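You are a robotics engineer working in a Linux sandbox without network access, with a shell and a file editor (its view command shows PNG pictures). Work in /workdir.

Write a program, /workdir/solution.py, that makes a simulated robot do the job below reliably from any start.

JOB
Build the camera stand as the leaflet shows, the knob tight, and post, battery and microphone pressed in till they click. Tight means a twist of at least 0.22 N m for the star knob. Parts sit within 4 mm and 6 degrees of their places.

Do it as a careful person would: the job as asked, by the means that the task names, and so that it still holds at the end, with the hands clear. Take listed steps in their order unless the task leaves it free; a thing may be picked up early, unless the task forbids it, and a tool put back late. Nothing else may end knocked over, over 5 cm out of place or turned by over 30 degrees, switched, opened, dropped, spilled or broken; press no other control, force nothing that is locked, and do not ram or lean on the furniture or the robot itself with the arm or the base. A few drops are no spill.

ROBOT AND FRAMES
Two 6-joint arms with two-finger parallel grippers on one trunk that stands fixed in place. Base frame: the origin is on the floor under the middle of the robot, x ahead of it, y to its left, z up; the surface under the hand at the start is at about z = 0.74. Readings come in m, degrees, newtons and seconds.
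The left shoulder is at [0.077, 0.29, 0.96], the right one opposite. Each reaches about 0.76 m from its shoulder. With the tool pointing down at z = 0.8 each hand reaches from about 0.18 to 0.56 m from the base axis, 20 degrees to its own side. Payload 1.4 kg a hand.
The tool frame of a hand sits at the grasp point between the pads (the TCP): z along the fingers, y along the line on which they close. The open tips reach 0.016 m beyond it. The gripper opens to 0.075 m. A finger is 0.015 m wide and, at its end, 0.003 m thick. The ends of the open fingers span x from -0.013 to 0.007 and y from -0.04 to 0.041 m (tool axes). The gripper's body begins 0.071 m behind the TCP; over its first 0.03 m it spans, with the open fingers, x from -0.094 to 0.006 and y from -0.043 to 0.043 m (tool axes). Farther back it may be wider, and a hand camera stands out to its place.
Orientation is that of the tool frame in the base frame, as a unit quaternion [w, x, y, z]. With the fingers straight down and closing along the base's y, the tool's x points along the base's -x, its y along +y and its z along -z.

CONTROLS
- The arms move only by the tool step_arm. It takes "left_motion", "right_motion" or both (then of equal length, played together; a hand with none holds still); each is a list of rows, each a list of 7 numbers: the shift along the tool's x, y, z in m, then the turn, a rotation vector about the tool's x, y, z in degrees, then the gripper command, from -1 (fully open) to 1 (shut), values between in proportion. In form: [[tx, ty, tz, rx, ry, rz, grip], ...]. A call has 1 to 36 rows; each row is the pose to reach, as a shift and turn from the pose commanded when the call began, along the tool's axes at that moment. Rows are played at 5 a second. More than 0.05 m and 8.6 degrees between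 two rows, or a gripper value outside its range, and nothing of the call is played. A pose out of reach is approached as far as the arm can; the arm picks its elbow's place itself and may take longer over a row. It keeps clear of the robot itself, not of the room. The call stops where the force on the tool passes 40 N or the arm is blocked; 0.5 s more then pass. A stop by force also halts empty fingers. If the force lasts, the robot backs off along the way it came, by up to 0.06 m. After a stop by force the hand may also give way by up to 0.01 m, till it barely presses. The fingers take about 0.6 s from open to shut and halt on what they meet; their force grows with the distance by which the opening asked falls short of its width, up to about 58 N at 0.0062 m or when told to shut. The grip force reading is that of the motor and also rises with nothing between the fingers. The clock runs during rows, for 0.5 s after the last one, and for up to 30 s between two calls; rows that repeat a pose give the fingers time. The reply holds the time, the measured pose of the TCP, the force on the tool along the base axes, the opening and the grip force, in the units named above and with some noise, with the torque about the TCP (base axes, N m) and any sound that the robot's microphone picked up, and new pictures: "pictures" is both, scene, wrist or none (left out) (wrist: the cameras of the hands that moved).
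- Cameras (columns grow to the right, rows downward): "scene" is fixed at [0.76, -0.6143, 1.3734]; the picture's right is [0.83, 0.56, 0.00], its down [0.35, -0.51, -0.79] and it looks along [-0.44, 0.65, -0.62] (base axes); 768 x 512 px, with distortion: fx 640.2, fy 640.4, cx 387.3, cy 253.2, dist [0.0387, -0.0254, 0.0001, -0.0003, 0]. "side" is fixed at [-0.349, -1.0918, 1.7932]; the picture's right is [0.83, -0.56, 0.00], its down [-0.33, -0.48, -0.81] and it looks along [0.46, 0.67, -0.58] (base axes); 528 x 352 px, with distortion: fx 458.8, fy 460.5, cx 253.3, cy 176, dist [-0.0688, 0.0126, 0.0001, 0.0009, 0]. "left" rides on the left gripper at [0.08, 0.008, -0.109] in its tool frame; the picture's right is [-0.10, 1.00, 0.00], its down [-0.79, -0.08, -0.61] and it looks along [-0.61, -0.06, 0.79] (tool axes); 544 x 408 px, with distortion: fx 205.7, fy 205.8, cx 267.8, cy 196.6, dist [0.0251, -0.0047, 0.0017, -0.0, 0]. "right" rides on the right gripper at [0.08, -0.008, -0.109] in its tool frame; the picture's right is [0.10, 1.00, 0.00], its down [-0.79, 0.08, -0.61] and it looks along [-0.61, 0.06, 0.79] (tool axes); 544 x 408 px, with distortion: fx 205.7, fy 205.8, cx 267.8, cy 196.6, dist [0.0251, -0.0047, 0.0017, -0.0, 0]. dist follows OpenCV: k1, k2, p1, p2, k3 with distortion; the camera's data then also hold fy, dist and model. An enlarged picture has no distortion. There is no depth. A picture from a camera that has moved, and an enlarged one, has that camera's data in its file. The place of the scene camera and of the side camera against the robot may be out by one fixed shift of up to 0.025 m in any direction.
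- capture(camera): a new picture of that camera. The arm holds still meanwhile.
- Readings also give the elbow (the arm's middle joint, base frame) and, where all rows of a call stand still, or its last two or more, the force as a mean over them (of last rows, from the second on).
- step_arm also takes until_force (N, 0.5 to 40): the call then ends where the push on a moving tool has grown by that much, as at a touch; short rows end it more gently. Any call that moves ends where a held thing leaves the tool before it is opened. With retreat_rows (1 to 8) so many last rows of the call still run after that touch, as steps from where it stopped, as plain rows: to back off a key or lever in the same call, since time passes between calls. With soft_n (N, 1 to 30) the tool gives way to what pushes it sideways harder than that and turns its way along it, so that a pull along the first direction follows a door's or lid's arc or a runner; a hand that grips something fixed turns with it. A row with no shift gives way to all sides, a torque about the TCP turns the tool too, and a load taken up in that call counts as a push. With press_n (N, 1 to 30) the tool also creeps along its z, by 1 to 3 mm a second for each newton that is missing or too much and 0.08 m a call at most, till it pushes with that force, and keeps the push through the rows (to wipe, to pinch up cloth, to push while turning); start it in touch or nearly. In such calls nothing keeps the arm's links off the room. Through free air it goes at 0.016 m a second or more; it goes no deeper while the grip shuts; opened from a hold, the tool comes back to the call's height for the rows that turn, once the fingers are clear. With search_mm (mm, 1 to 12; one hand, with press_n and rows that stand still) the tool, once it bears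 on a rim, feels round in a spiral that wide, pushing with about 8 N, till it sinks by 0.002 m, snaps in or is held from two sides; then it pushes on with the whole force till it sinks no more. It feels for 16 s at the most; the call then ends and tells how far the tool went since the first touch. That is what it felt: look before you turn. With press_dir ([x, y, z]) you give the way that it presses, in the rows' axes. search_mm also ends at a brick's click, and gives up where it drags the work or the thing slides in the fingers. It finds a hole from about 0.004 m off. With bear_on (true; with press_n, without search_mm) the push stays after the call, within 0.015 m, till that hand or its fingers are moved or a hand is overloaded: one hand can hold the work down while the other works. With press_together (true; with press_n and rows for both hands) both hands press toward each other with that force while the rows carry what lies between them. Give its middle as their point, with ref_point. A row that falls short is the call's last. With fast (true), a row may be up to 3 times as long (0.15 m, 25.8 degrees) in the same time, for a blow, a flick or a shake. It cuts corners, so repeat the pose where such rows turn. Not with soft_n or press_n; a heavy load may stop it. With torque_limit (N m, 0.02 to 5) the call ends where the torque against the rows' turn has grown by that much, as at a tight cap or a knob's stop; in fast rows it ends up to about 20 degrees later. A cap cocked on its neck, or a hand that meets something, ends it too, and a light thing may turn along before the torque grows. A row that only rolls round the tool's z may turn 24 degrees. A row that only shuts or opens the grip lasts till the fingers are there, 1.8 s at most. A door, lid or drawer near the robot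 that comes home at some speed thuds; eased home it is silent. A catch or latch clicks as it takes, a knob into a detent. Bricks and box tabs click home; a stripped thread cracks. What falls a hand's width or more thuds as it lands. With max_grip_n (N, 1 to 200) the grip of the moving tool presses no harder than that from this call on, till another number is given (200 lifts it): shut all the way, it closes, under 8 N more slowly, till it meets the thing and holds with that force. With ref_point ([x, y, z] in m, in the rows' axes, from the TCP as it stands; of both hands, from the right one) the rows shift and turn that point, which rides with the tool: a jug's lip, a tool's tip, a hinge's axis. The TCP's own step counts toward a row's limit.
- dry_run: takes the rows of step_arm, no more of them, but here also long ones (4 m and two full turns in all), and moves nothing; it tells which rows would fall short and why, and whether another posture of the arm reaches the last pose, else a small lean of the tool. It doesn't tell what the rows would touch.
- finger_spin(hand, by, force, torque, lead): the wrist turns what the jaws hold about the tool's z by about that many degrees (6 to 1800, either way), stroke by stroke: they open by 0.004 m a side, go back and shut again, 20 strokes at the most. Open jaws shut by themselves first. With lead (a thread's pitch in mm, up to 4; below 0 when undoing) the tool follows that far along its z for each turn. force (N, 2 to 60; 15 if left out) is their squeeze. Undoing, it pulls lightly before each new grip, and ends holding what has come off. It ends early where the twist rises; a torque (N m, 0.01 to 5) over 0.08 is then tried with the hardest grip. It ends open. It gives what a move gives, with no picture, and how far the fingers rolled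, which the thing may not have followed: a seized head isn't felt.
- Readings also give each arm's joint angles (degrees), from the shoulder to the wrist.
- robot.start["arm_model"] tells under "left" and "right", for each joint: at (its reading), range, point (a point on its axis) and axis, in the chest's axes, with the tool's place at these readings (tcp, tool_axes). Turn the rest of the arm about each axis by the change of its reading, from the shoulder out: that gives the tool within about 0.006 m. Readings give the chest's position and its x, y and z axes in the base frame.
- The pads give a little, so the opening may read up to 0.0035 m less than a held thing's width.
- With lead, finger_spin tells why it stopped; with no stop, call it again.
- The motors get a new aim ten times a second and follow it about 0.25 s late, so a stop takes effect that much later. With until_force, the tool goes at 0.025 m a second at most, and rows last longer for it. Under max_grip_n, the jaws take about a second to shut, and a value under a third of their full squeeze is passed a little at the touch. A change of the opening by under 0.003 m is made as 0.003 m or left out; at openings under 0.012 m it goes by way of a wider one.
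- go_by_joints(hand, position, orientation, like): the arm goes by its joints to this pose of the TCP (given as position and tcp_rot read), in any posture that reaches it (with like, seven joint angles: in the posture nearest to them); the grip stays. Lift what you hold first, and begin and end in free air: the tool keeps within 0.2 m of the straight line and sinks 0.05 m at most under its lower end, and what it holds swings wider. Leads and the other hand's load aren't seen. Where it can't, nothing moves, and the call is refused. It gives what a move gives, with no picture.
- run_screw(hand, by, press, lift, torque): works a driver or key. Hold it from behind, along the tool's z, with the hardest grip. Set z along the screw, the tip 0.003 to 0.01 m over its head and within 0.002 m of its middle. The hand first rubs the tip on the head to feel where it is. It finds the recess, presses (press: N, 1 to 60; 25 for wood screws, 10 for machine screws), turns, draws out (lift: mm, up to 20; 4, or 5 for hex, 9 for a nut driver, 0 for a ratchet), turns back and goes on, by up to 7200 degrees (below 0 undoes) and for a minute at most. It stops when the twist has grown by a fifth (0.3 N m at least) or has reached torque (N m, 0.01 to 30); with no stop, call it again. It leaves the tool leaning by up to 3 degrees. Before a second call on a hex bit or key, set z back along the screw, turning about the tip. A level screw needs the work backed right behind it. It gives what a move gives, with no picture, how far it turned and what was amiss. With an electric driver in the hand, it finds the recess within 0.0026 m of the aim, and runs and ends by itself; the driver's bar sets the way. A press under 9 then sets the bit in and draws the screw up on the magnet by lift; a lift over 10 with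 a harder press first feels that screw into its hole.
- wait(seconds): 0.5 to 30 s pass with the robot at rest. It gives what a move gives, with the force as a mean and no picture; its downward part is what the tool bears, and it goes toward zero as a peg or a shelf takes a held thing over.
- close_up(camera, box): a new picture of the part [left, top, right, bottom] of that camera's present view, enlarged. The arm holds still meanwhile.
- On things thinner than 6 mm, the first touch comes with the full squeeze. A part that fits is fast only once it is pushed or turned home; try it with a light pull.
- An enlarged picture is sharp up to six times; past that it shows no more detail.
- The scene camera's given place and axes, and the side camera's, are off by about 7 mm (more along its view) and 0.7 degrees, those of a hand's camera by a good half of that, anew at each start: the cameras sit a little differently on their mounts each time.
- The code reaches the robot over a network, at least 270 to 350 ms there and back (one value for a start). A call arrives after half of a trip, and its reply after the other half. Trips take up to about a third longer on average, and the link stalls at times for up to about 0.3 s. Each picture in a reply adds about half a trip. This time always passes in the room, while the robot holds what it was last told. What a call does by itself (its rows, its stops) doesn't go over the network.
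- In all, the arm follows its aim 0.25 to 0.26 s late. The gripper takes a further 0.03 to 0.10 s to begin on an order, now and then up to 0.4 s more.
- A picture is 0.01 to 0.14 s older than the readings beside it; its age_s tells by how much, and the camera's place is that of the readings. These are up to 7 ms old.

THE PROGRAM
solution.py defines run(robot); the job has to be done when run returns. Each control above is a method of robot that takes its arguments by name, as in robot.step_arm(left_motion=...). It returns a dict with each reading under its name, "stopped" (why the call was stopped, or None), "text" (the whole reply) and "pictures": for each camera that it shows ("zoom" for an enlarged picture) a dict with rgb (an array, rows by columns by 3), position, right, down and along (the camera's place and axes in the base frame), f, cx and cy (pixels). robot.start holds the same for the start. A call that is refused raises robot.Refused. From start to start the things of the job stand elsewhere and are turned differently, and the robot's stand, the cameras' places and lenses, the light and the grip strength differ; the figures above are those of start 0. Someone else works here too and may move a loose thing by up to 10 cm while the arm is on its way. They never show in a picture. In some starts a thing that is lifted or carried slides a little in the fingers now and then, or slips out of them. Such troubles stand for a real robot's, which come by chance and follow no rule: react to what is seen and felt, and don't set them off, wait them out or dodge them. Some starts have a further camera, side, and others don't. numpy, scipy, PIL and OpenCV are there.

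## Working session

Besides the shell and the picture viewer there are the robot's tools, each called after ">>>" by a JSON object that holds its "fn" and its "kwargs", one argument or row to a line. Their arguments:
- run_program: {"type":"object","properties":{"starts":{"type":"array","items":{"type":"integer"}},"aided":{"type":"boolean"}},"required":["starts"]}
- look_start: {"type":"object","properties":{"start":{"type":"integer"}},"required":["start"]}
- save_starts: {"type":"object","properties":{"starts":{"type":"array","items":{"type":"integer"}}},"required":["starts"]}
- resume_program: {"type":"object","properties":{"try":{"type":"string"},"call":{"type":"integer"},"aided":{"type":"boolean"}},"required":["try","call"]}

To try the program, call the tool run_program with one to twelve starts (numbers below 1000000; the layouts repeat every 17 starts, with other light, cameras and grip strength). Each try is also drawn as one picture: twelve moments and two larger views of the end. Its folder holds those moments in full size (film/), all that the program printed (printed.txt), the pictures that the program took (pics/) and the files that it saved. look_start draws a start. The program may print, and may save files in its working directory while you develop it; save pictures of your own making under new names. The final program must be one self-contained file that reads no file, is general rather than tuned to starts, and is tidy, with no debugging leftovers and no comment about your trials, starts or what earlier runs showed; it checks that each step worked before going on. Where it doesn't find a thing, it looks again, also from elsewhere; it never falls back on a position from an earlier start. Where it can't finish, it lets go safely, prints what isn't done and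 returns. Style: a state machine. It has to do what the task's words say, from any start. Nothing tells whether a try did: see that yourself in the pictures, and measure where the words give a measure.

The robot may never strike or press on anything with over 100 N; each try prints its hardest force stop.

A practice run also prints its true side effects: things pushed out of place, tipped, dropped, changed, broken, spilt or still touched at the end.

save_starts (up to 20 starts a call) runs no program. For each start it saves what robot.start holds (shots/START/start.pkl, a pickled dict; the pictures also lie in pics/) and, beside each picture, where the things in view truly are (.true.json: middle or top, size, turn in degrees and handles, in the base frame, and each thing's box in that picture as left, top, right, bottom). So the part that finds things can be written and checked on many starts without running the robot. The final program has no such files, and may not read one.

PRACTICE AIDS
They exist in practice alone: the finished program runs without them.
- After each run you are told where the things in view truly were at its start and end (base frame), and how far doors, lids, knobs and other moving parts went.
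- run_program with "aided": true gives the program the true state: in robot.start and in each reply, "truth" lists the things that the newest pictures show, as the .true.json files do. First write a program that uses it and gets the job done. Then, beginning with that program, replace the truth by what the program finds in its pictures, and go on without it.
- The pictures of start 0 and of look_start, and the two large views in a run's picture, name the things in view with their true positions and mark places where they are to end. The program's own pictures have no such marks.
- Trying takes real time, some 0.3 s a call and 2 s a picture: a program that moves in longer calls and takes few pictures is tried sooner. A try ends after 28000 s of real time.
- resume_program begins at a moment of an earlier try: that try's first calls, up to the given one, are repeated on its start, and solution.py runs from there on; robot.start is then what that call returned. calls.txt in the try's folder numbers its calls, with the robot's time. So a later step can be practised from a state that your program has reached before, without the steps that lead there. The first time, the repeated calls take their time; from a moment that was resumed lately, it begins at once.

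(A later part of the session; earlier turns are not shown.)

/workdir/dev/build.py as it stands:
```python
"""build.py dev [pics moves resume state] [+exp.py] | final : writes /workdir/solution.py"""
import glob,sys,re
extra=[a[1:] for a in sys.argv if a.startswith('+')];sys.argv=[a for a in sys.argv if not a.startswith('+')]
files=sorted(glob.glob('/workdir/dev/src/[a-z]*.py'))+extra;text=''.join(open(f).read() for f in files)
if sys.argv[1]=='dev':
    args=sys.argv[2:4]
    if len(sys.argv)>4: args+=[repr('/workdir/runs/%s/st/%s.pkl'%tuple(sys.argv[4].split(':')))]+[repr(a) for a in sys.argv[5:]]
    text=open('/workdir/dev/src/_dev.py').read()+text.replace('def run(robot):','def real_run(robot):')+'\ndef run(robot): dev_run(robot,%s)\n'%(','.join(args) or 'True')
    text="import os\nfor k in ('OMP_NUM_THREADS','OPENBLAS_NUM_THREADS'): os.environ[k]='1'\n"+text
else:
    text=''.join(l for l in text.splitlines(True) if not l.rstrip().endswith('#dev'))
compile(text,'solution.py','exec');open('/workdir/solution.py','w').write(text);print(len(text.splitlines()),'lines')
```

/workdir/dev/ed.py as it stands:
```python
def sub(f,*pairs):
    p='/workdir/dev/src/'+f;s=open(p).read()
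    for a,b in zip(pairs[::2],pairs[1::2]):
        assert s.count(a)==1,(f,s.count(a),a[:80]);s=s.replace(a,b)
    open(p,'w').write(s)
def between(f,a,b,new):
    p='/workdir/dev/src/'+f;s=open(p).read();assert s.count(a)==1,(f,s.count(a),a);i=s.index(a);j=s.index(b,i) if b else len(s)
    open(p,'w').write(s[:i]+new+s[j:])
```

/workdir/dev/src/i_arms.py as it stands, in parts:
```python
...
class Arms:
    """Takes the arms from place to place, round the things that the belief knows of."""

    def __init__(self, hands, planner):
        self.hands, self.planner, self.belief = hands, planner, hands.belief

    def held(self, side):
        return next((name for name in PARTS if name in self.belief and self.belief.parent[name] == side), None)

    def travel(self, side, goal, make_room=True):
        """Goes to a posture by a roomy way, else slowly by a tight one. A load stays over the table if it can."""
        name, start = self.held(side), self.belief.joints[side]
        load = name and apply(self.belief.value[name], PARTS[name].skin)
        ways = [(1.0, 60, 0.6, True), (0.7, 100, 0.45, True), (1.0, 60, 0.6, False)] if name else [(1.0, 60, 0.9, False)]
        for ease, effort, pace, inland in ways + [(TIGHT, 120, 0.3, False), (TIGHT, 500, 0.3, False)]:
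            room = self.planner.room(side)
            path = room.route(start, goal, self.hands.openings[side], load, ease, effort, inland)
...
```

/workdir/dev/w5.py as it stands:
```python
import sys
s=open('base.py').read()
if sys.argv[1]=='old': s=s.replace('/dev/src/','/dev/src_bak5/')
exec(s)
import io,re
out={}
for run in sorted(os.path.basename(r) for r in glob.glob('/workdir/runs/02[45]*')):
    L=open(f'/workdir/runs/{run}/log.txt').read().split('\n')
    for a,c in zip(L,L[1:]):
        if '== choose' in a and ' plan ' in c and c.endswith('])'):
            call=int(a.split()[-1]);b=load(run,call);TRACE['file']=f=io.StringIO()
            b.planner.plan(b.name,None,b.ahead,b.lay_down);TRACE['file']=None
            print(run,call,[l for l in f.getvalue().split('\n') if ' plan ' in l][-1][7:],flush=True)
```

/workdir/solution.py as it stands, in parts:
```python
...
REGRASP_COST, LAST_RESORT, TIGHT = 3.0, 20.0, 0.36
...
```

```bash
cd /workdir/dev; sed -i "s/    L=open(f'\/workdir\/runs\/{run}\/log.txt').read().split('\\\\n')/    L=[l for l in open(f'\/workdir\/runs\/{run}\/log.txt').read().split('\\\\n') if '== ' in l or ' plan ' in l]/" w5.py; grep -n 'L=' w5.py; export OMP_NUM_THREADS=1 OPENBLAS_NUM_THREADS=1; timeout 560 python3 w5.py old > o1.txt 2>&1 & timeout 560 python3 w5.py new > o2.txt 2>&1; wait; wc -l o1.txt o2.txt; paste -d'\n' o1.txt o2.txt | uniq -u | cut -c1-150
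```

```text
8:    L=[l for l in open(f'/workdir/runs/{run}/log.txt').read().split('\n') if '== ' in l or ' plan ' in l]
  35 o1.txt
  35 o2.txt
  70 total
024_start21 158 arm 0 False ('left', 3.79, 0.03, [-1.0, 0.0, 19.0], 'skew', 0, 'tilt', 0, [0.4, 0.01])
024_start21 158 arm 0 False ('left', 3.79, 0.03, [-1.0, 0.0, 19.0], 'skew', 0, 'tilt', 0, [0.4, 0.02])
024_start21 468 microphone 0 False ('left', 5.74, 0.016, [11.0, 0.0, 38.0], 'skew', 0, 'tilt', 12, [0.34, 0.18])
024_start21 468 microphone 0 False ('left', 5.74, 0.016, [11.0, 0.0, 38.0], 'skew', 0, 'tilt', 12, [0.37, 0.19])
024_start32 413 microphone 0 False ('left', 10.23, 0.016, [10.0, 6.0, 49.0], 'skew', 0, 'tilt', 30, [0.43, 0.23])
024_start32 413 microphone 0 False ('left', 10.23, 0.016, [10.0, 6.0, 49.0], 'skew', 0, 'tilt', 30, [0.4, 0.23])
024_start33 428 microphone 0 False ('left', 5.77, 0.016, [8.0, 0.0, 39.0], 'skew', 0, 'tilt', 4, [0.25, 0.09])
024_start33 428 microphone 0 False ('left', 5.75, 0.016, [8.0, 0.0, 47.0], 'skew', 0, 'tilt', 4, [0.25, 0.09])
024_start35 447 microphone 0 False ('left', 5.75, 0.016, [8.0, -0.0, 50.0], 'skew', 0, 'tilt', 3, [0.4, -0.09])
024_start35 447 microphone 0 False ('left', 5.88, 0.016, [11.0, -0.0, 43.0], 'skew', 0, 'tilt', 11, [0.44, -0.09])
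024_start39 424 microphone 0 False ('left', 7.66, 0.016, [11.0, 3.0, 50.0], 'skew', 0, 'tilt', 15, [0.43, -0.12])
024_start39 424 microphone 0 False ('left', 7.64, 0.016, [11.0, 3.0, 42.0], 'skew', 0, 'tilt', 15, [0.39, -0.11])
025_start52 403 microphone 0 False ('left', 5.9, 0.016, [8.0, -0.0, 50.0], 'skew', 0, 'tilt', 3, [0.4, -0.09])
025_start52 403 microphone 0 False ('left', 5.77, 0.016, [8.0, -0.0, 49.0], 'skew', 0, 'tilt', 4, [0.36, -0.07])
025_start59 444 camera 0 False ('right', 8.15, 0.056, [0.0, 3.0, 58.0], 'skew', 0, 'tilt', 6, [0.37, 0.02])
025_start59 444 camera 0 False ('right', 8.14, 0.056, [0.0, 3.0, 58.0], 'skew', 0, 'tilt', 6, [0.37, 0.02])
025_start59 468 camera 0 False ('right', 5.01, 0.056, [0.0, -0.0, 59.0], 'skew', 0, 'tilt', 46, [0.43, -0.23])
025_start59 468 camera 0 False ('right', 4.97, 0.056, [0.0, -0.0, 59.0], 'skew', 0, 'tilt', 46, [0.37, -0.26])
025_start60 160 arm 0 False ('left', 4.59, 0.03, [3.0, 0.0, 22.0], 'skew', 0, 'tilt', 15, [0.46, 0.23])
025_start60 160 arm 0 False ('left', 4.59, 0.03, [3.0, 0.0, 22.0], 'skew', 0, 'tilt', 15, [0.46, 0.26])
025_start62 68 lamp 0 False ('right', 7.94, 0.03, [0.0, -8.0, 31.0], 'skew', 0, 'tilt', 38, [0.49, 0.02])
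025_start62 68 lamp 0 False ('right', 7.92, 0.03, [0.0, -8.0, 31.0], 'skew', 0, 'tilt', 38, [0.49, 0.02])
025_start62 367 camera 0 False ('right', 3.98, 0.056, [0.0, -3.0, 58.0], 'skew', 0, 'tilt', 7, [0.34, 0.05])
025_start62 367 camera 0 False ('right', 3.9, 0.056, [0.0, -3.0, 58.0], 'skew', 0, 'tilt', 7, [0.55, -0.3])
025_start63 65 lamp 0 False ('right', 11.37, 0.018, [141.0, -20.0, 19.0], 'skew', 0, 'tilt', 30, [0.39, -0.23])
025_start63 65 lamp 0 False ('right', 11.88, 0.018, [146.0, 8.0, 19.0], 'skew', 0, 'tilt', 30, [0.48, 0.21])
025_start64 147 lamp 0 False ('right', 7.65, 0.03, [0.0, 7.0, 30.0], 'skew', 0, 'tilt', 30, [0.48, -0.31])
025_start64 147 lamp 0 False ('right', 7.86, 0.03, [0.0, 7.0, 30.0], 'skew', 0, 'tilt', 30, [0.48, -0.28])
025_start64 493 microphone 0 False ('right', 5.95, 0.016, [8.0, 0.0, 39.0], 'skew', 0, 'tilt', 4, [0.4, -0.28])
025_start64 493 microphone 0 False ('right', 5.95, 0.016, [8.0, 0.0, 39.0], 'skew', 0, 'tilt', 4, [0.43, -0.28])
025_start66 281 camera 0 False ('right', 3.96, 0.046, [-3.0, 0.0, 58.0], 'skew', 0, 'tilt', 8, [0.49, -0.19])
025_start66 281 camera 0 False ('right', 3.97, 0.046, [-3.0, 0.0, 58.0], 'skew', 0, 'tilt', 8, [0.52, -0.26])
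025_start66 370 microphone 0 False ('left', 10.31, 0.016, [12.0, 7.0, 51.0], 'skew', 0, 'tilt', 30, [0.34, 0.19])
025_start66 370 microphone 0 False ('left', 10.32, 0.016, [12.0, 7.0, 51.0], 'skew', 0, 'tilt', 30, [0.34, 0.19])
```

```bash
cd /workdir/dev; python3 w3.py | tail -12; python3 lint.py; head -c 600 ../runs/025_start65/calls.txt; python3 build.py dev True False
```

```text
('025_start60', 371, 'camera') [0.02 0.02 0.39 0.07 0.07 0.22 0.6  3.   0.32 0.17]
('025_start62', 378, 'camera') [0.02 0.02 0.91 0.08 0.08 0.28 0.6  4.   1.17 0.22]
('025_start59', 479, 'camera') [0.02 0.04 0.49 0.06 0.06 0.19 0.6  3.   0.75 0.14]
mean risk by length 0.0046 by time 0.0055  len 0.401 slow 0.06 cpu 0.4 max 3.3  mean h 0.154
post 24 0.0 0.14
lamp 36 0.0002 0.132
spacer 30 0.0002 0.161
arm 31 0.0107 0.158
knob 25 0.0012 0.155
camera 35 0.0055 0.179
battery 25 0.0032 0.18
microphone 43 0.0115 0.139
LONG ('i_arms.py', 18) 121 ways = [(1.0, 60, 0.6, True), (0.7, 100, 0.45, True), (1.0, 60, 0.6, False)] if name else [(1.0, 60, 0.9, False)]
attrs never read set()
undefined set()
1 1.4 s close_up
2 2.2 s close_up
3 4.2 s close_up
4 4.9 s close_up
5 5.7 s close_up
6 7.0 s close_up
7 7.9 s close_up
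8 8.6 s close_up
9 9.3 s close_up
10 10.3 s close_up
11 11.1 s close_up
12 11.8 s close_up
13 12.5 s close_up
14 13.5 s close_up
15 14.3 s close_up
16 15.3 s close_up
17 16.0 s close_up
18 16.9 s close_up
19 17.7 s close_up
20 18.6 s close_up
21 19.3 s close_up
22 20.4 s close_up
23 21.1 s close_up
24 24.3 s step_arm
25 27.2 s step_arm
26 27.6 s capture
27 28.3 s capture
28 29.0 s capture
29 29.7 s capture
30 30.6 s capture
31 41.4 s step_arm
32 42.9 s step_arm
33 46.0 s step_2993 lines
```

```bash
cd /workdir/dev; cat > /tmp/e.py <<'E'
from ed import *
sub('i_arms.py','''    """Takes the arms from place to place, round the things that the belief knows of."""

''','''    """Takes the arms from place to place, round the things that the belief knows of."""

    # The kinds of way, in the order in which they are tried: ease, effort, pace, and whether inland.
    EMPTY = ((1.0, 60, 0.9, False),)
    LOADED = ((1.0, 60, 0.6, True), (0.7, 100, 0.45, True), (1.0, 60, 0.6, False))
    NARROW = ((TIGHT, 120, 0.3, False), (TIGHT, 500, 0.3, False))

''','''        ways = [(1.0, 60, 0.6, True), (0.7, 100, 0.45, True), (1.0, 60, 0.6, False)] if name else [(1.0, 60, 0.9, False)]
        for ease, effort, pace, inland in ways + [(TIGHT, 120, 0.3, False), (TIGHT, 500, 0.3, False)]:
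''','''        for ease, effort, pace, inland in (self.LOADED if name else self.EMPTY) + self.NARROW:
''')
E
PYTHONPATH=. python3 /tmp/e.py; python3 lint.py; python3 build.py dev True False; python3 -m py_compile ../solution.py && echo ok
```

```text
attrs never read set()
undefined set()
2997 lines
ok
```

>>> {"fn": "run_program", "kwargs": {
  "starts": [59,65,71,72,73,74,76,77,80,81,83,84]
}}

```text
start 59: the program ran to its end; ended at 1134 s after 520 calls; force stops 0; side effects: none; picture: runs/026_start59/film.png
truly, at the start (base frame, m): stand plate middle [0.484, -0.058, 0.76], turned -96.0 degrees; ring lamp middle [0.649, -0.117, 0.75], turned -97.0 degrees; square spacer middle [0.653, 0.065, 0.754], turned 127.0 degrees; camera arm middle [0.345, 0.01, 0.75], turned -85.0 degrees; video camera middle [0.415, -0.328, 0.78], turned 7.0 degrees; square post middle [0.612, 0.152, 0.838], turned -77.0 degrees; star knob middle [0.334, 0.239, 0.753], turned -6.0 degrees; camera battery middle [0.345, -0.15, 0.75], turned -16.0 degrees; microphone middle [0.51, 0.178, 0.75], turned 59.0 degrees; swap box lid flap middle [0.49, -0.398, 0.741], turned to 0.0 degrees (shut 90.0, open 0.0); post block middle [0.58, 0.145, 0.757], turned -77.0 degrees; swap box left lid wing middle [0.374, -0.501, 0.741], turned to 0.0 degrees (shut 90.0, open 0.0)
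truly, at the end (base frame, m): stand plate middle [0.484, -0.058, 0.76], turned -96.0 degrees; ring lamp middle [0.484, -0.053, 0.862], turned -96.0 degrees; square spacer middle [0.492, 0.016, 0.886], turned 174.0 degrees; camera arm middle [0.485, -0.047, 0.91], turned -97.0 degrees; video camera middle [0.479, -0.093, 0.922], turned -97.0 degrees; square post middle [0.492, 0.016, 0.842], turned -96.0 degrees; star knob middle [0.492, 0.016, 0.933], turned -112.0 degrees; camera battery middle [0.479, -0.093, 0.966], turned -97.0 degrees; microphone middle [0.525, -0.141, 0.802], turned -55.0 degrees; swap box lid flap middle [0.49, -0.398, 0.741], turned to 0.0 degrees (shut 90.0, open 0.0); swap box left lid wing middle [0.374, -0.501, 0.741], turned to 0.0 degrees (shut 90.0, open 0.0); post block middle [0.578, 0.145, 0.757], turned -76.0 degrees; swap box lid middle [0.49, -0.504, 0.741], turned to 0.0 degrees (shut 90.0, open 0.0)
truly, parts that move: swap box lid flap turns from 90 (shut) to 0 (open) degrees: 0 at the start, 0 to 0 on the way, 0 at the end; swap box left lid wing turns from 90 (shut) to 0 (open) degrees: 0 at the start, 0 to 0 on the way, 0 at the end; swap box lid turns from 90 (shut) to 0 (open) degrees: 0 at the start, 0 to 0 on the way, 0 at the end; swap box left back ear turns from 90 (shut) to 0 (open) degrees: 0 at the start, 0 to 0 on the way, 0 at the end; swap box right lid wing turns from 90 (shut) to 0 (open) degrees: 0 at the start, 0 to 0 on the way, 0 at the end; swap box back wall turns from 90 (shut) to 0 (open) degrees: -0 at the start, -0 to -0 on the way, -0 at the end; swap box right back ear turns from 90 (shut) to 0 (open) degrees: 0 at the start, 0 to 0 on the way, 0 at the end

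start 65: the program ran to its end; ended at 1168 s after 533 calls; force stops 0; side effects: none; picture: runs/026_start65/film.png
truly, at the start (base frame, m): stand plate middle [0.371, -0.064, 0.76], turned 92.0 degrees; ring lamp middle [0.529, -0.124, 0.75], turned -87.0 degrees; square spacer middle [0.452, 0.235, 0.754], turned 49.0 degrees; camera arm middle [0.241, -0.14, 0.75], turned -97.0 degrees; video camera middle [0.419, -0.232, 0.78], turned -110.0 degrees; square post middle [0.527, 0.097, 0.838], turned -106.0 degrees; star knob middle [0.346, 0.13, 0.753], turned -132.0 degrees; camera battery middle [0.323, -0.269, 0.75], turned -175.0 degrees; microphone middle [0.479, 0.214, 0.75], turned 132.0 degrees; post block middle [0.496, 0.106, 0.757], turned -106.0 degrees; swap box lid flap middle [0.39, -0.398, 0.741], turned to 0.0 degrees (shut 90.0, open 0.0); stand leaflet middle [0.749, -0.109, 0.873], turned -85.0 degrees
truly, at the end (base frame, m): stand plate middle [0.371, -0.064, 0.76], turned 92.0 degrees; ring lamp middle [0.372, -0.069, 0.862], turned 92.0 degrees; square spacer middle [0.374, -0.139, 0.886], turned 2.0 degrees; camera arm middle [0.372, -0.076, 0.91], turned 92.0 degrees; video camera middle [0.37, -0.03, 0.922], turned 92.0 degrees; square post middle [0.374, -0.139, 0.842], turned -178.0 degrees; star knob middle [0.374, -0.139, 0.933], turned 86.0 degrees; camera battery middle [0.37, -0.03, 0.966], turned 92.0 degrees; microphone middle [0.318, 0.012, 0.802], turned 52.0 degrees; swap box lid flap middle [0.39, -0.398, 0.741], turned to 0.0 degrees (shut 90.0, open 0.0); post block middle [0.495, 0.106, 0.757], turned -106.0 degrees; swap box left lid wing middle [0.274, -0.501, 0.741], turned to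 0.0 degrees (shut 90.0, open 0.0); swap box lid middle [0.39, -0.504, 0.741], turned to 0.0 degrees (shut 90.0, open 0.0); swap box right lid wing middle [0.506, -0.501, 0.741], turned to 0.0 degrees (shut 90.0, open 0.0)
truly, parts that move: swap box lid flap turns from 90 (shut) to 0 (open) degrees: 0 at the start, 0 to 0 on the way, 0 at the end; swap box left lid wing turns from 90 (shut) to 0 (open) degrees: 0 at the start, 0 to 0 on the way, 0 at the end; swap box lid turns from 90 (shut) to 0 (open) degrees: 0 at the start, 0 to 0 on the way, 0 at the end; swap box right lid wing turns from 90 (shut) to 0 (open) degrees: 0 at the start, 0 to 0 on the way, 0 at the end; swap box back wall turns from 90 (shut) to 0 (open) degrees: -0 at the start, -0 to -0 on the way, -0 at the end; swap box right back ear turns from 90 (shut) to 0 (open) degrees: 0 at the start, 0 to 0 on the way, 0 at the end; swap box left back ear turns from 90 (shut) to 0 (open) degrees: 0 at the start, 0 to 0 on the way, 0 at the end

start 71: the program ran to its end; ended at 945 s after 419 calls; force stops 0; side effects: none; picture: runs/026_start71/film.png
truly, at the start (base frame, m): stand plate middle [0.466, -0.078, 0.76], turned -89.0 degrees; ring lamp middle [0.648, -0.224, 0.75], turned -105.0 degrees; square spacer middle [0.506, 0.31, 0.754], turned -74.0 degrees; camera arm middle [0.326, -0.105, 0.75], turned -89.0 degrees; video camera middle [0.43, -0.336, 0.78], turned -89.0 degrees; square post middle [0.601, 0.118, 0.838], turned -83.0 degrees; star knob middle [0.53, 0.218, 0.753], turned 156.0 degrees; camera battery middle [0.605, 0.007, 0.75], turned -4.0 degrees; microphone middle [0.304, 0.176, 0.75], turned 156.0 degrees; post block middle [0.569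, 0.114, 0.757], turned -83.0 degrees; swap box lid flap middle [0.49, -0.398, 0.741], turned to 0.0 degrees (shut 90.0, open 0.0); swap box left lid wing middle [0.374, -0.501, 0.741], turned to 0.0 degrees (shut 90.0, open 0.0)
truly, at the end (base frame, m): stand plate middle [0.466, -0.078, 0.76], turned -89.0 degrees; ring lamp middle [0.466, -0.073, 0.862], turned -89.0 degrees; square spacer middle [0.465, -0.003, 0.886], turned -89.0 degrees; camera arm middle [0.465, -0.066, 0.91], turned -90.0 degrees; video camera middle [0.466, -0.113, 0.922], turned -90.0 degrees; square post middle [0.465, -0.003, 0.842], turned -89.0 degrees; star knob middle [0.465, -0.003, 0.933], turned 23.0 degrees; camera battery middle [0.466, -0.113, 0.966], turned -90.0 degrees; microphone middle [0.517, -0.155, 0.802], turned -66.0 degrees; swap box lid flap middle [0.49, -0.398, 0.741], turned to 0.0 degrees (shut 90.0, open 0.0); swap box left lid wing middle [0.374, -0.501, 0.741], turned to 0.0 degrees (shut 90.0, open 0.0); post block middle [0.568, 0.114, 0.757], turned -83.0 degrees; swap box lid middle [0.49, -0.504, 0.741], turned to 0.0 degrees (shut 90.0, open 0.0)
truly, parts that move: swap box lid flap turns from 90 (shut) to 0 (open) degrees: 0 at the start, 0 to 0 on the way, 0 at the end; swap box left lid wing turns from 90 (shut) to 0 (open) degrees: 0 at the start, 0 to 0 on the way, 0 at the end; swap box lid turns from 90 (shut) to 0 (open) degrees: 0 at the start, 0 to 0 on the way, 0 at the end; swap box right lid wing turns from 90 (shut) to 0 (open) degrees: 0 at the start, 0 to 0 on the way, 0 at the end; swap box back wall turns from 90 (shut) to 0 (open) degrees: -0 at the start, -0 to -0 on the way, -0 at the end; swap box right back ear turns from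 90 (shut) to 0 (open) degrees: 0 at the start, 0 to 0 on the way, 0 at the end

start 72: the program ran to its end; ended at 1089 s after 518 calls; force stops 0; side effects: none; picture: runs/026_start72/film.png
truly, at the start (base frame, m): stand plate middle [0.402, -0.168, 0.76], turned 77.0 degrees; ring lamp middle [0.592, -0.033, 0.75], turned -76.0 degrees; square spacer middle [0.465, 0.12, 0.754], turned -59.0 degrees; camera arm middle [0.373, 0.301, 0.75], turned 15.0 degrees; video camera middle [0.561, -0.214, 0.78], turned -92.0 degrees; square post middle [0.556, 0.211, 0.838], turned -90.0 degrees; star knob middle [0.56, 0.137, 0.753], turned 65.0 degrees; camera battery middle [0.31, 0.033, 0.75], turned -74.0 degrees; microphone middle [0.563, 0.279, 0.75], turned 130.0 degrees; post block middle [0.523, 0.211, 0.757], turned -90.0 degrees; swap box lid flap middle [0.44, -0.348, 0.741], turned to 0.0 degrees (shut 90.0, open 0.0); swap box left lid wing middle [0.324, -0.451, 0.741], turned to 0.0 degrees (shut 90.0, open 0.0); swap box lid middle [0.44, -0.454, 0.741], turned to 0.0 degrees (shut 90.0, open 0.0); swap box right lid wing middle [0.556, -0.451, 0.741], turned to 0.0 degrees (shut 90.0, open 0.0); swap box left back ear middle [0.314, -0.566, 0.741], turned to 0.0 degrees (shut 90.0, open 0.0); swap box back wall middle [0.44, -0.565, 0.741], turned to -0.0 degrees (shut 90.0, open 0.0)
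truly, at the end (base frame, m): stand plate middle [0.402, -0.168, 0.76], turned 77.0 degrees; ring lamp middle [0.401, -0.173, 0.862], turned 77.0 degrees; square spacer middle [0.385, -0.242, 0.886], turned -103.0 degrees; camera arm middle [0.399, -0.18, 0.91], turned 77.0 degrees; video camera middle [0.409, -0.134, 0.922], turned 77.0 degrees; square post middle [0.385, -0.242, 0.842], turned 167.0 degrees; star knob middle [0.385, -0.241, 0.933], turned -107.0 degrees; camera battery middle [0.409, -0.134, 0.966], turned -103.0 degrees; microphone middle [0.371, -0.081, 0.802], turned 98.0 degrees; swap box lid flap middle [0.44, -0.348, 0.741], turned to 0.0 degrees (shut 90.0, open 0.0); swap box left lid wing middle [0.324, -0.451, 0.741], turned to 0.0 degrees (shut 90.0, open 0.0); post block middle [0.52, 0.211, 0.757], turned -90.0 degrees; swap box lid middle [0.44, -0.454, 0.741], turned to 0.0 degrees (shut 90.0, open 0.0); swap box right lid wing middle [0.556, -0.451, 0.741], turned to 0.0 degrees (shut 90.0, open 0.0); swap box back wall middle [0.44, -0.565, 0.741], turned to -0.0 degrees (shut 90.0, open 0.0)
truly, parts that move: swap box lid flap turns from 90 (shut) to 0 (open) degrees: 0 at the start, 0 to 0 on the way, 0 at the end; swap box left lid wing turns from 90 (shut) to 0 (open) degrees: 0 at the start, 0 to 0 on the way, 0 at the end; swap box lid turns from 90 (shut) to 0 (open) degrees: 0 at the start, 0 to 0 on the way, 0 at the end; swap box right lid wing turns from 90 (shut) to 0 (open) degrees: 0 at the start, 0 to 0 on the way, 0 at the end; swap box left back ear turns from 90 (shut) to 0 (open) degrees: 0 at the start, 0 to 0 on the way, 0 at the end; swap box back wall turns from 90 (shut) to 0 (open) degrees: -0 at the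 start, -0 to -0 on the way, -0 at the end; swap box right back ear turns from 90 (shut) to 0 (open) degrees: 0 at the start, 0 to 0 on the way, 0 at the end

start 73: the program ran to its end; ended at 1063 s after 472 calls; force stops 0; side effects: none; picture: runs/026_start73/film.png
truly, at the start (base frame, m): stand plate middle [0.482, 0.038, 0.76], turned -95.0 degrees; ring lamp middle [0.636, 0.01, 0.75], turned -95.0 degrees; square spacer middle [0.678, 0.174, 0.754], turned 165.0 degrees; camera arm middle [0.334, 0.051, 0.75], turned 110.0 degrees; video camera middle [0.558, -0.198, 0.78], turned 152.0 degrees; square post middle [0.592, 0.191, 0.838], turned -88.0 degrees; star knob middle [0.425, 0.185, 0.753], turned 169.0 degrees; camera battery middle [0.437, -0.155, 0.75], turned 126.0 degrees; microphone middle [0.548, 0.235, 0.75], turned 72.0 degrees; post block middle [0.56, 0.19, 0.757], turned -88.0 degrees; swap box lid flap middle [0.49, -0.298, 0.741], turned to 0.0 degrees (shut 90.0, open 0.0); swap box left lid wing middle [0.374, -0.401, 0.741], turned to 0.0 degrees (shut 90.0, open 0.0)
truly, at the end (base frame, m): stand plate middle [0.482, 0.038, 0.76], turned -95.0 degrees; ring lamp middle [0.483, 0.043, 0.862], turned -95.0 degrees; square spacer middle [0.49, 0.113, 0.886], turned 175.0 degrees; camera arm middle [0.484, 0.049, 0.91], turned -95.0 degrees; video camera middle [0.48, 0.003, 0.922], turned -95.0 degrees; square post middle [0.489, 0.113, 0.842], turned -95.0 degrees; star knob middle [0.489, 0.113, 0.933], turned 80.0 degrees; camera battery middle [0.48, 0.003, 0.966], turned 85.0 degrees; microphone middle [0.525, -0.044, 0.802], turned -71.0 degrees; swap box left lid wing middle [0.374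, -0.401, 0.741], turned to 0.0 degrees (shut 90.0, open 0.0); swap box lid flap middle [0.49, -0.298, 0.741], turned to 0.0 degrees (shut 90.0, open 0.0); swap box lid middle [0.49, -0.404, 0.741], turned to 0.0 degrees (shut 90.0, open 0.0); post block middle [0.56, 0.19, 0.757], turned -88.0 degrees; swap box left back ear middle [0.364, -0.516, 0.741], turned to 0.0 degrees (shut 90.0, open 0.0); swap box back wall middle [0.49, -0.515, 0.741], turned to -0.0 degrees (shut 90.0, open 0.0)
truly, parts that move: swap box lid flap turns from 90 (shut) to 0 (open) degrees: 0 at the start, 0 to 0 on the way, 0 at the end; swap box left lid wing turns from 90 (shut) to 0 (open) degrees: 0 at the start, 0 to 0 on the way, 0 at the end; swap box lid turns from 90 (shut) to 0 (open) degrees: 0 at the start, 0 to 0 on the way, 0 at the end; swap box left back ear turns from 90 (shut) to 0 (open) degrees: 0 at the start, 0 to 0 on the way, 0 at the end; swap box back wall turns from 90 (shut) to 0 (open) degrees: -0 at the start, -0 to -0 on the way, -0 at the end; swap box right lid wing turns from 90 (shut) to 0 (open) degrees: 0 at the start, 0 to 0 on the way, 0 at the end; swap box right back ear turns from 90 (shut) to 0 (open) degrees: 0 at the start, 0 to 0 on the way, 0 at the end

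start 74: the program ran to its end; ended at 905 s after 422 calls; force stops 0; side effects: none; picture: runs/026_start74/film.png
truly, at the start (base frame, m): stand plate middle [0.386, 0.012, 0.76], turned -85.0 degrees; ring lamp middle [0.548, 0.002, 0.75], turned -83.0 degrees; square spacer middle [0.249, 0.205, 0.754], turned -58.0 degrees; camera arm middle [0.247, -0.092, 0.75], turned -80.0 degrees; video camera middle [0.408, -0.192, 0.78], turned -119.0 degrees; square post middle [0.53, 0.218, 0.838], turned -91.0 degrees; star knob middle [0.58, 0.32, 0.753], turned 129.0 degrees; camera battery middle [0.515, -0.151, 0.75], turned -57.0 degrees; microphone middle [0.501, 0.161, 0.75], turned 50.0 degrees; post block middle [0.497, 0.218, 0.757], turned -91.0 degrees; swap box lid flap middle [0.39, -0.348, 0.741], turned to 0.0 degrees (shut 90.0, open 0.0)
truly, at the end (base frame, m): stand plate middle [0.386, 0.012, 0.76], turned -85.0 degrees; ring lamp middle [0.386, 0.016, 0.862], turned -85.0 degrees; square spacer middle [0.38, 0.086, 0.886], turned 5.0 degrees; camera arm middle [0.385, 0.023, 0.91], turned -85.0 degrees; video camera middle [0.389, -0.023, 0.922], turned -86.0 degrees; square post middle [0.38, 0.086, 0.842], turned -175.0 degrees; star knob middle [0.38, 0.086, 0.933], turned -29.0 degrees; camera battery middle [0.389, -0.023, 0.966], turned -86.0 degrees; microphone middle [0.443, -0.062, 0.802], turned 74.0 degrees; swap box lid flap middle [0.39, -0.348, 0.741], turned to 0.0 degrees (shut 90.0, open 0.0); post block middle [0.497, 0.218, 0.757], turned -91.0 degrees; swap box left lid wing middle [0.274, -0.451, 0.741], turned to 0.0 degrees (shut 90.0, open 0.0); swap box lid middle [0.39, -0.454, 0.741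], turned to 0.0 degrees (shut 90.0, open 0.0); swap box right lid wing middle [0.506, -0.451, 0.741], turned to 0.0 degrees (shut 90.0, open 0.0); swap box left back ear middle [0.264, -0.566, 0.741], turned to 0.0 degrees (shut 90.0, open 0.0); swap box back wall middle [0.39, -0.565, 0.741], turned to -0.0 degrees (shut 90.0, open 0.0)
truly, parts that move: swap box lid flap turns from 90 (shut) to 0 (open) degrees: 0 at the start, 0 to 0 on the way, 0 at the end; swap box left lid wing turns from 90 (shut) to 0 (open) degrees: 0 at the start, 0 to 0 on the way, 0 at the end; swap box lid turns from 90 (shut) to 0 (open) degrees: 0 at the start, 0 to 0 on the way, 0 at the end; swap box right lid wing turns from 90 (shut) to 0 (open) degrees: 0 at the start, 0 to 0 on the way, 0 at the end; swap box left back ear turns from 90 (shut) to 0 (open) degrees: 0 at the start, 0 to 0 on the way, 0 at the end; swap box back wall turns from 90 (shut) to 0 (open) degrees: -0 at the start, -0 to -0 on the way, -0 at the end; swap box right back ear turns from 90 (shut) to 0 (open) degrees: 0 at the start, 0 to 0 on the way, 0 at the end

start 76: the program ran to its end; ended at 1020 s after 458 calls; force stops 0; side effects: none; picture: runs/026_start76/film.png
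truly, at the start (base frame, m): stand plate middle [0.484, -0.058, 0.76], turned -96.0 degrees; ring lamp middle [0.649, -0.117, 0.75], turned -97.0 degrees; square spacer middle [0.653, 0.065, 0.754], turned 127.0 degrees; camera arm middle [0.345, 0.01, 0.75], turned -85.0 degrees; video camera middle [0.415, -0.328, 0.78], turned 7.0 degrees; square post middle [0.612, 0.152, 0.838], turned -77.0 degrees; star knob middle [0.334, 0.239, 0.753], turned -6.0 degrees; camera battery middle [0.345, -0.15, 0.75], turned -16.0 degrees; microphone middle [0.51, 0.178, 0.75], turned 59.0 degrees; post block middle [0.58, 0.145, 0.757], turned -77.0 degrees; swap box lid flap middle [0.49, -0.398, 0.741], turned to 0.0 degrees (shut 90.0, open 0.0); swap box left lid wing middle [0.374, -0.501, 0.741], turned to 0.0 degrees (shut 90.0, open 0.0)
truly, at the end (base frame, m): stand plate middle [0.484, -0.058, 0.76], turned -96.0 degrees; ring lamp middle [0.484, -0.054, 0.862], turned -96.0 degrees; square spacer middle [0.492, 0.016, 0.886], turned 173.0 degrees; camera arm middle [0.484, -0.047, 0.91], turned -97.0 degrees; video camera middle [0.478, -0.093, 0.922], turned -97.0 degrees; square post middle [0.492, 0.016, 0.842], turned -96.0 degrees; star knob middle [0.492, 0.016, 0.933], turned -112.0 degrees; camera battery middle [0.478, -0.093, 0.966], turned -97.0 degrees; microphone middle [0.525, -0.141, 0.802], turned -56.0 degrees; swap box lid flap middle [0.49, -0.398, 0.741], turned to 0.0 degrees (shut 90.0, open 0.0); swap box left lid wing middle [0.374, -0.501, 0.741], turned to 0.0 degrees (shut 90.0, open 0.0); post block middle [0.579, 0.145, 0.757], turned -77.0 degrees; swap box lid middle [0.49, -0.504, 0.741], turned to 0.0 degrees (shut 90.0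, open 0.0)
truly, parts that move: swap box lid flap turns from 90 (shut) to 0 (open) degrees: 0 at the start, 0 to 0 on the way, 0 at the end; swap box left lid wing turns from 90 (shut) to 0 (open) degrees: 0 at the start, 0 to 0 on the way, 0 at the end; swap box lid turns from 90 (shut) to 0 (open) degrees: 0 at the start, 0 to 0 on the way, 0 at the end; swap box right lid wing turns from 90 (shut) to 0 (open) degrees: 0 at the start, 0 to 0 on the way, 0 at the end; swap box right back ear turns from 90 (shut) to 0 (open) degrees: 0 at the start, 0 to 0 on the way, 0 at the end; swap box left back ear turns from 90 (shut) to 0 (open) degrees: 0 at the start, 0 to 0 on the way, 0 at the end; swap box back wall turns from 90 (shut) to 0 (open) degrees: -0 at the start, -0 to -0 on the way, -0 at the end

start 77: the program ran to its end; ended at 1076 s after 458 calls; force stops 0; side effects: none; picture: runs/026_start77/film.png
truly, at the start (base frame, m): stand plate middle [0.48, 0.025, 0.76], turned -90.0 degrees; ring lamp middle [0.641, 0.093, 0.75], turned -94.0 degrees; square spacer middle [0.539, 0.183, 0.754], turned 177.0 degrees; camera arm middle [0.339, 0.015, 0.75], turned 75.0 degrees; video camera middle [0.332, -0.136, 0.78], turned -71.0 degrees; square post middle [0.626, 0.301, 0.838], turned -68.0 degrees; star knob middle [0.32, 0.144, 0.753], turned -179.0 degrees; camera battery middle [0.38, -0.239, 0.75], turned 87.0 degrees; microphone middle [0.615, 0.252, 0.75], turned 89.0 degrees; swap box lid flap middle [0.49, -0.298, 0.741], turned to 0.0 degrees (shut 90.0, open 0.0); swap box left lid wing middle [0.374, -0.401, 0.741], turned to 0.0 degrees (shut 90.0, open 0.0); post block middle [0.596, 0.289, 0.757], turned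 -68.0 degrees
truly, at the end (base frame, m): stand plate middle [0.48, 0.025, 0.76], turned -90.0 degrees; ring lamp middle [0.48, 0.03, 0.862], turned -90.0 degrees; square spacer middle [0.48, 0.1, 0.886], turned 180.0 degrees; camera arm middle [0.48, 0.036, 0.91], turned -90.0 degrees; video camera middle [0.479, -0.01, 0.922], turned -91.0 degrees; square post middle [0.48, 0.1, 0.842], turned -90.0 degrees; star knob middle [0.48, 0.1, 0.933], turned 21.0 degrees; camera battery middle [0.479, -0.01, 0.966], turned 89.0 degrees; microphone middle [0.53, -0.053, 0.802], turned -81.0 degrees; swap box left lid wing middle [0.374, -0.401, 0.741], turned to 0.0 degrees (shut 90.0, open 0.0); swap box lid flap middle [0.49, -0.298, 0.741], turned to 0.0 degrees (shut 90.0, open 0.0); swap box lid middle [0.49, -0.404, 0.741], turned to 0.0 degrees (shut 90.0, open 0.0); swap box left back ear middle [0.364, -0.516, 0.741], turned to 0.0 degrees (shut 90.0, open 0.0); post block middle [0.595, 0.29, 0.757], turned -69.0 degrees; swap box back wall middle [0.49, -0.515, 0.741], turned to -0.0 degrees (shut 90.0, open 0.0)
truly, parts that move: swap box lid flap turns from 90 (shut) to 0 (open) degrees: 0 at the start, 0 to 0 on the way, 0 at the end; swap box left lid wing turns from 90 (shut) to 0 (open) degrees: 0 at the start, 0 to 0 on the way, 0 at the end; swap box lid turns from 90 (shut) to 0 (open) degrees: 0 at the start, 0 to 0 on the way, 0 at the end; swap box left back ear turns from 90 (shut) to 0 (open) degrees: 0 at the start, 0 to 0 on the way, 0 at the end; swap box back wall turns from 90 (shut) to 0 (open) degrees: -0 at the start, -0 to -0 on the way, -0 at the end; swap box right lid wing turns from 90 (shut) to 0 (open) degrees: 0 at the start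, 0 to 0 on the way, 0 at the end; swap box right back ear turns from 90 (shut) to 0 (open) degrees: 0 at the start, 0 to 0 on the way, 0 at the end

start 80: the program ran to its end; ended at 1097 s after 470 calls; force stops 0; side effects: none; picture: runs/026_start80/film.png
truly, at the start (base frame, m): stand plate middle [0.483, -0.112, 0.76], turned -94.0 degrees; ring lamp middle [0.629, -0.106, 0.75], turned -85.0 degrees; square spacer middle [0.41, 0.206, 0.754], turned -160.0 degrees; camera arm middle [0.335, 0.073, 0.75], turned -75.0 degrees; video camera middle [0.349, -0.293, 0.78], turned 119.0 degrees; square post middle [0.51, 0.084, 0.838], turned -67.0 degrees; star knob middle [0.315, -0.168, 0.753], turned 88.0 degrees; camera battery middle [0.486, -0.264, 0.75], turned 110.0 degrees; microphone middle [0.546, 0.137, 0.75], turned 64.0 degrees; post block middle [0.48, 0.071, 0.757], turned -67.0 degrees; swap box lid flap middle [0.49, -0.398, 0.741], turned to 0.0 degrees (shut 90.0, open 0.0); swap box left lid wing middle [0.374, -0.501, 0.741], turned to 0.0 degrees (shut 90.0, open 0.0)
truly, at the end (base frame, m): stand plate middle [0.483, -0.112, 0.76], turned -94.0 degrees; ring lamp middle [0.483, -0.107, 0.862], turned -95.0 degrees; square spacer middle [0.489, -0.037, 0.886], turned 175.0 degrees; camera arm middle [0.483, -0.1, 0.91], turned -95.0 degrees; video camera middle [0.478, -0.146, 0.922], turned -95.0 degrees; square post middle [0.489, -0.037, 0.842], turned -5.0 degrees; star knob middle [0.489, -0.037, 0.933], turned -46.0 degrees; camera battery middle [0.478, -0.146, 0.966], turned 85.0 degrees; microphone middle [0.527, -0.193, 0.802], turned -90.0 degrees; post block middle [0.48, 0.071, 0.757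], turned -67.0 degrees; swap box lid flap middle [0.49, -0.398, 0.741], turned to 0.0 degrees (shut 90.0, open 0.0); swap box left lid wing middle [0.374, -0.501, 0.741], turned to 0.0 degrees (shut 90.0, open 0.0); swap box lid middle [0.49, -0.504, 0.741], turned to 0.0 degrees (shut 90.0, open 0.0)
truly, parts that move: swap box lid flap turns from 90 (shut) to 0 (open) degrees: 0 at the start, 0 to 0 on the way, 0 at the end; swap box left lid wing turns from 90 (shut) to 0 (open) degrees: 0 at the start, 0 to 0 on the way, 0 at the end; swap box lid turns from 90 (shut) to 0 (open) degrees: 0 at the start, 0 to 0 on the way, 0 at the end; swap box right lid wing turns from 90 (shut) to 0 (open) degrees: 0 at the start, 0 to 0 on the way, 0 at the end; swap box right back ear turns from 90 (shut) to 0 (open) degrees: 0 at the start, 0 to 0 on the way, 0 at the end; swap box left back ear turns from 90 (shut) to 0 (open) degrees: 0 at the start, 0 to 0 on the way, 0 at the end; swap box back wall turns from 90 (shut) to 0 (open) degrees: -0 at the start, -0 to -0 on the way, -0 at the end

start 81: the program ran to its end; ended at 1074 s after 514 calls; force stops 0; side effects: none; picture: runs/026_start81/film.png
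truly, at the start (base frame, m): stand plate middle [0.441, -0.021, 0.76], turned -91.0 degrees; ring lamp middle [0.607, -0.011, 0.75], turned 91.0 degrees; square spacer middle [0.338, 0.148, 0.754], turned 166.0 degrees; camera arm middle [0.303, -0.089, 0.75], turned -72.0 degrees; video camera middle [0.537, -0.192, 0.78], turned -25.0 degrees; square post middle [0.619, 0.199, 0.838], turned -98.0 degrees; star knob middle [0.375, 0.221, 0.753], turned -31.0 degrees; camera battery middle [0.283, -0.213, 0.75], turned 90.0 degrees; microphone middle [0.541, 0.17, 0.75], turned 97.0 degrees; post block middle [0.587, 0.203, 0.757], turned -98.0 degrees; swap box lid flap middle [0.44, -0.348, 0.741], turned to 0.0 degrees (shut 90.0, open 0.0); swap box left lid wing middle [0.324, -0.451, 0.741], turned to 0.0 degrees (shut 90.0, open 0.0); swap box lid middle [0.44, -0.454, 0.741], turned to 0.0 degrees (shut 90.0, open 0.0)
truly, at the end (base frame, m): stand plate middle [0.441, -0.021, 0.76], turned -91.0 degrees; ring lamp middle [0.441, -0.016, 0.862], turned -91.0 degrees; square spacer middle [0.443, 0.054, 0.886], turned 179.0 degrees; camera arm middle [0.442, -0.009, 0.91], turned -91.0 degrees; video camera middle [0.328, -0.22, 0.763], turned 90.0 degrees; square post middle [0.443, 0.054, 0.842], turned -91.0 degrees; star knob middle [0.443, 0.054, 0.933], turned -158.0 degrees; camera battery middle [0.265, -0.21, 0.75], turned 73.0 degrees; microphone middle [0.541, 0.17, 0.75], turned 97.0 degrees; swap box lid flap middle [0.44, -0.348, 0.741], turned to 0.0 degrees (shut 90.0, open 0.0); swap box left lid wing middle [0.324, -0.451, 0.741], turned to 0.0 degrees (shut 90.0, open 0.0); swap box lid middle [0.44, -0.454, 0.741], turned to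 0.0 degrees (shut 90.0, open 0.0); post block middle [0.586, 0.203, 0.757], turned -98.0 degrees; swap box left back ear middle [0.314, -0.566, 0.741], turned to 0.0 degrees (shut 90.0, open 0.0); swap box right lid wing middle [0.556, -0.451, 0.741], turned to 0.0 degrees (shut 90.0, open 0.0)
truly, parts that move: swap box lid flap turns from 90 (shut) to 0 (open) degrees: 0 at the start, 0 to 0 on the way, 0 at the end; swap box left lid wing turns from 90 (shut) to 0 (open) degrees: 0 at the start, 0 to 0 on the way, 0 at the end; swap box lid turns from 90 (shut) to 0 (open) degrees: 0 at the start, 0 to 0 on the way, 0 at the end; swap box left back ear turns from 90 (shut) to 0 (open) degrees: 0 at the start, 0 to 0 on the way, 0 at the end; swap box right lid wing turns from 90 (shut) to 0 (open) degrees: 0 at the start, 0 to 0 on the way, 0 at the end; swap box right back ear turns from 90 (shut) to 0 (open) degrees: 0 at the start, 0 to 0 on the way, 0 at the end; swap box back wall turns from 90 (shut) to 0 (open) degrees: -0 at the start, -0 to -0 on the way, -0 at the end
Not done: the camera is not mounted, the battery is not mounted, the microphone is not mounted

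start 83: the program ran to its end; ended at 1074 s after 494 calls; force stops 0; side effects: none; picture: runs/026_start83/film.png
truly, at the start (base frame, m): stand plate middle [0.48, -0.025, 0.76], turned -90.0 degrees; ring lamp middle [0.658, -0.015, 0.75], turned -65.0 degrees; square spacer middle [0.553, 0.122, 0.754], turned 7.0 degrees; camera arm middle [0.339, 0.032, 0.75], turned -99.0 degrees; video camera middle [0.525, -0.199, 0.78], turned 101.0 degrees; square post middle [0.601, 0.253, 0.838], turned -60.0 degrees; star knob middle [0.39, 0.26, 0.753], turned 93.0 degrees; camera battery middle [0.393, -0.218, 0.75], turned 152.0 degrees; microphone middle [0.688, 0.197, 0.75], turned 16.0 degrees; post block middle [0.573, 0.237, 0.757], turned -60.0 degrees; swap box lid flap middle [0.49, -0.348, 0.741], turned to 0.0 degrees (shut 90.0, open 0.0)
truly, at the end (base frame, m): stand plate middle [0.48, -0.025, 0.76], turned -90.0 degrees; ring lamp middle [0.479, -0.02, 0.862], turned -91.0 degrees; square spacer middle [0.48, 0.05, 0.886], turned 89.0 degrees; camera arm middle [0.479, -0.014, 0.91], turned -91.0 degrees; video camera middle [0.478, -0.061, 0.922], turned -91.0 degrees; square post middle [0.48, 0.05, 0.842], turned -91.0 degrees; star knob middle [0.48, 0.05, 0.933], turned -39.0 degrees; camera battery middle [0.478, -0.061, 0.966], turned 89.0 degrees; microphone middle [0.53, -0.103, 0.802], turned -99.0 degrees; swap box left lid wing middle [0.374, -0.451, 0.741], turned to 0.0 degrees (shut 90.0, open 0.0); swap box lid flap middle [0.49, -0.348, 0.741], turned to 0.0 degrees (shut 90.0, open 0.0); post block middle [0.572, 0.237, 0.757], turned -60.0 degrees; swap box lid middle [0.49, -0.454, 0.741],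 turned to 0.0 degrees (shut 90.0, open 0.0); swap box left back ear middle [0.364, -0.566, 0.741], turned to 0.0 degrees (shut 90.0, open 0.0)
truly, parts that move: swap box lid flap turns from 90 (shut) to 0 (open) degrees: 0 at the start, 0 to 0 on the way, 0 at the end; swap box left lid wing turns from 90 (shut) to 0 (open) degrees: 0 at the start, 0 to 0 on the way, 0 at the end; swap box lid turns from 90 (shut) to 0 (open) degrees: 0 at the start, 0 to 0 on the way, 0 at the end; swap box left back ear turns from 90 (shut) to 0 (open) degrees: 0 at the start, 0 to 0 on the way, 0 at the end; swap box right lid wing turns from 90 (shut) to 0 (open) degrees: 0 at the start, 0 to 0 on the way, 0 at the end; swap box back wall turns from 90 (shut) to 0 (open) degrees: -0 at the start, -0 to -0 on the way, -0 at the end; swap box right back ear turns from 90 (shut) to 0 (open) degrees: 0 at the start, 0 to 0 on the way, 0 at the end

start 84: the program ran to its end; ended at 1019 s after 470 calls; force stops 0; side effects: none; picture: runs/026_start84/film.png
truly, at the start (base frame, m): stand plate middle [0.388, 0.005, 0.76], turned -87.0 degrees; ring lamp middle [0.527, -0.067, 0.75], turned -90.0 degrees; square spacer middle [0.56, 0.07, 0.754], turned -52.0 degrees; camera arm middle [0.248, 0.016, 0.75], turned -79.0 degrees; video camera middle [0.356, -0.225, 0.78], turned 79.0 degrees; square post middle [0.485, 0.18, 0.838], turned -80.0 degrees; star knob middle [0.322, 0.287, 0.753], turned 174.0 degrees; camera battery middle [0.281, -0.142, 0.75], turned 124.0 degrees; microphone middle [0.468, 0.288, 0.75], turned 94.0 degrees; post block middle [0.453, 0.175, 0.757], turned -80.0 degrees; swap box lid flap middle [0.39, -0.348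, 0.741], turned to 0.0 degrees (shut 90.0, open 0.0)
truly, at the end (base frame, m): stand plate middle [0.388, 0.005, 0.76], turned -87.0 degrees; ring lamp middle [0.388, 0.01, 0.862], turned -87.0 degrees; square spacer middle [0.385, 0.08, 0.886], turned 3.0 degrees; camera arm middle [0.388, 0.017, 0.91], turned -87.0 degrees; video camera middle [0.39, -0.03, 0.922], turned -87.0 degrees; square post middle [0.384, 0.08, 0.842], turned -87.0 degrees; star knob middle [0.384, 0.08, 0.933], turned 27.0 degrees; camera battery middle [0.39, -0.03, 0.966], turned 93.0 degrees; microphone middle [0.442, -0.07, 0.802], turned -67.0 degrees; swap box lid flap middle [0.39, -0.348, 0.741], turned to 0.0 degrees (shut 90.0, open 0.0); post block middle [0.453, 0.175, 0.757], turned -80.0 degrees; swap box left lid wing middle [0.274, -0.451, 0.741], turned to 0.0 degrees (shut 90.0, open 0.0); swap box lid middle [0.39, -0.454, 0.741], turned to 0.0 degrees (shut 90.0, open 0.0); swap box right lid wing middle [0.506, -0.451, 0.741], turned to 0.0 degrees (shut 90.0, open 0.0); swap box left back ear middle [0.264, -0.566, 0.741], turned to 0.0 degrees (shut 90.0, open 0.0); swap box back wall middle [0.39, -0.565, 0.741], turned to -0.0 degrees (shut 90.0, open 0.0)
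truly, parts that move: swap box lid flap turns from 90 (shut) to 0 (open) degrees: 0 at the start, 0 to 0 on the way, 0 at the end; swap box left lid wing turns from 90 (shut) to 0 (open) degrees: 0 at the start, 0 to 0 on the way, 0 at the end; swap box lid turns from 90 (shut) to 0 (open) degrees: 0 at the start, 0 to 0 on the way, 0 at the end; swap box right lid wing turns from 90 (shut) to 0 (open) degrees: 0 at the start, 0 to 0 on the way, 0 at the end; swap box left back ear turns from 90 (shut) to 0 (open) degrees: 0 at the start, 0 to 0 on the way, 0 at the end; swap box back wall turns from 90 (shut) to 0 (open) degrees: -0 at the start, -0 to -0 on the way, -0 at the end
```

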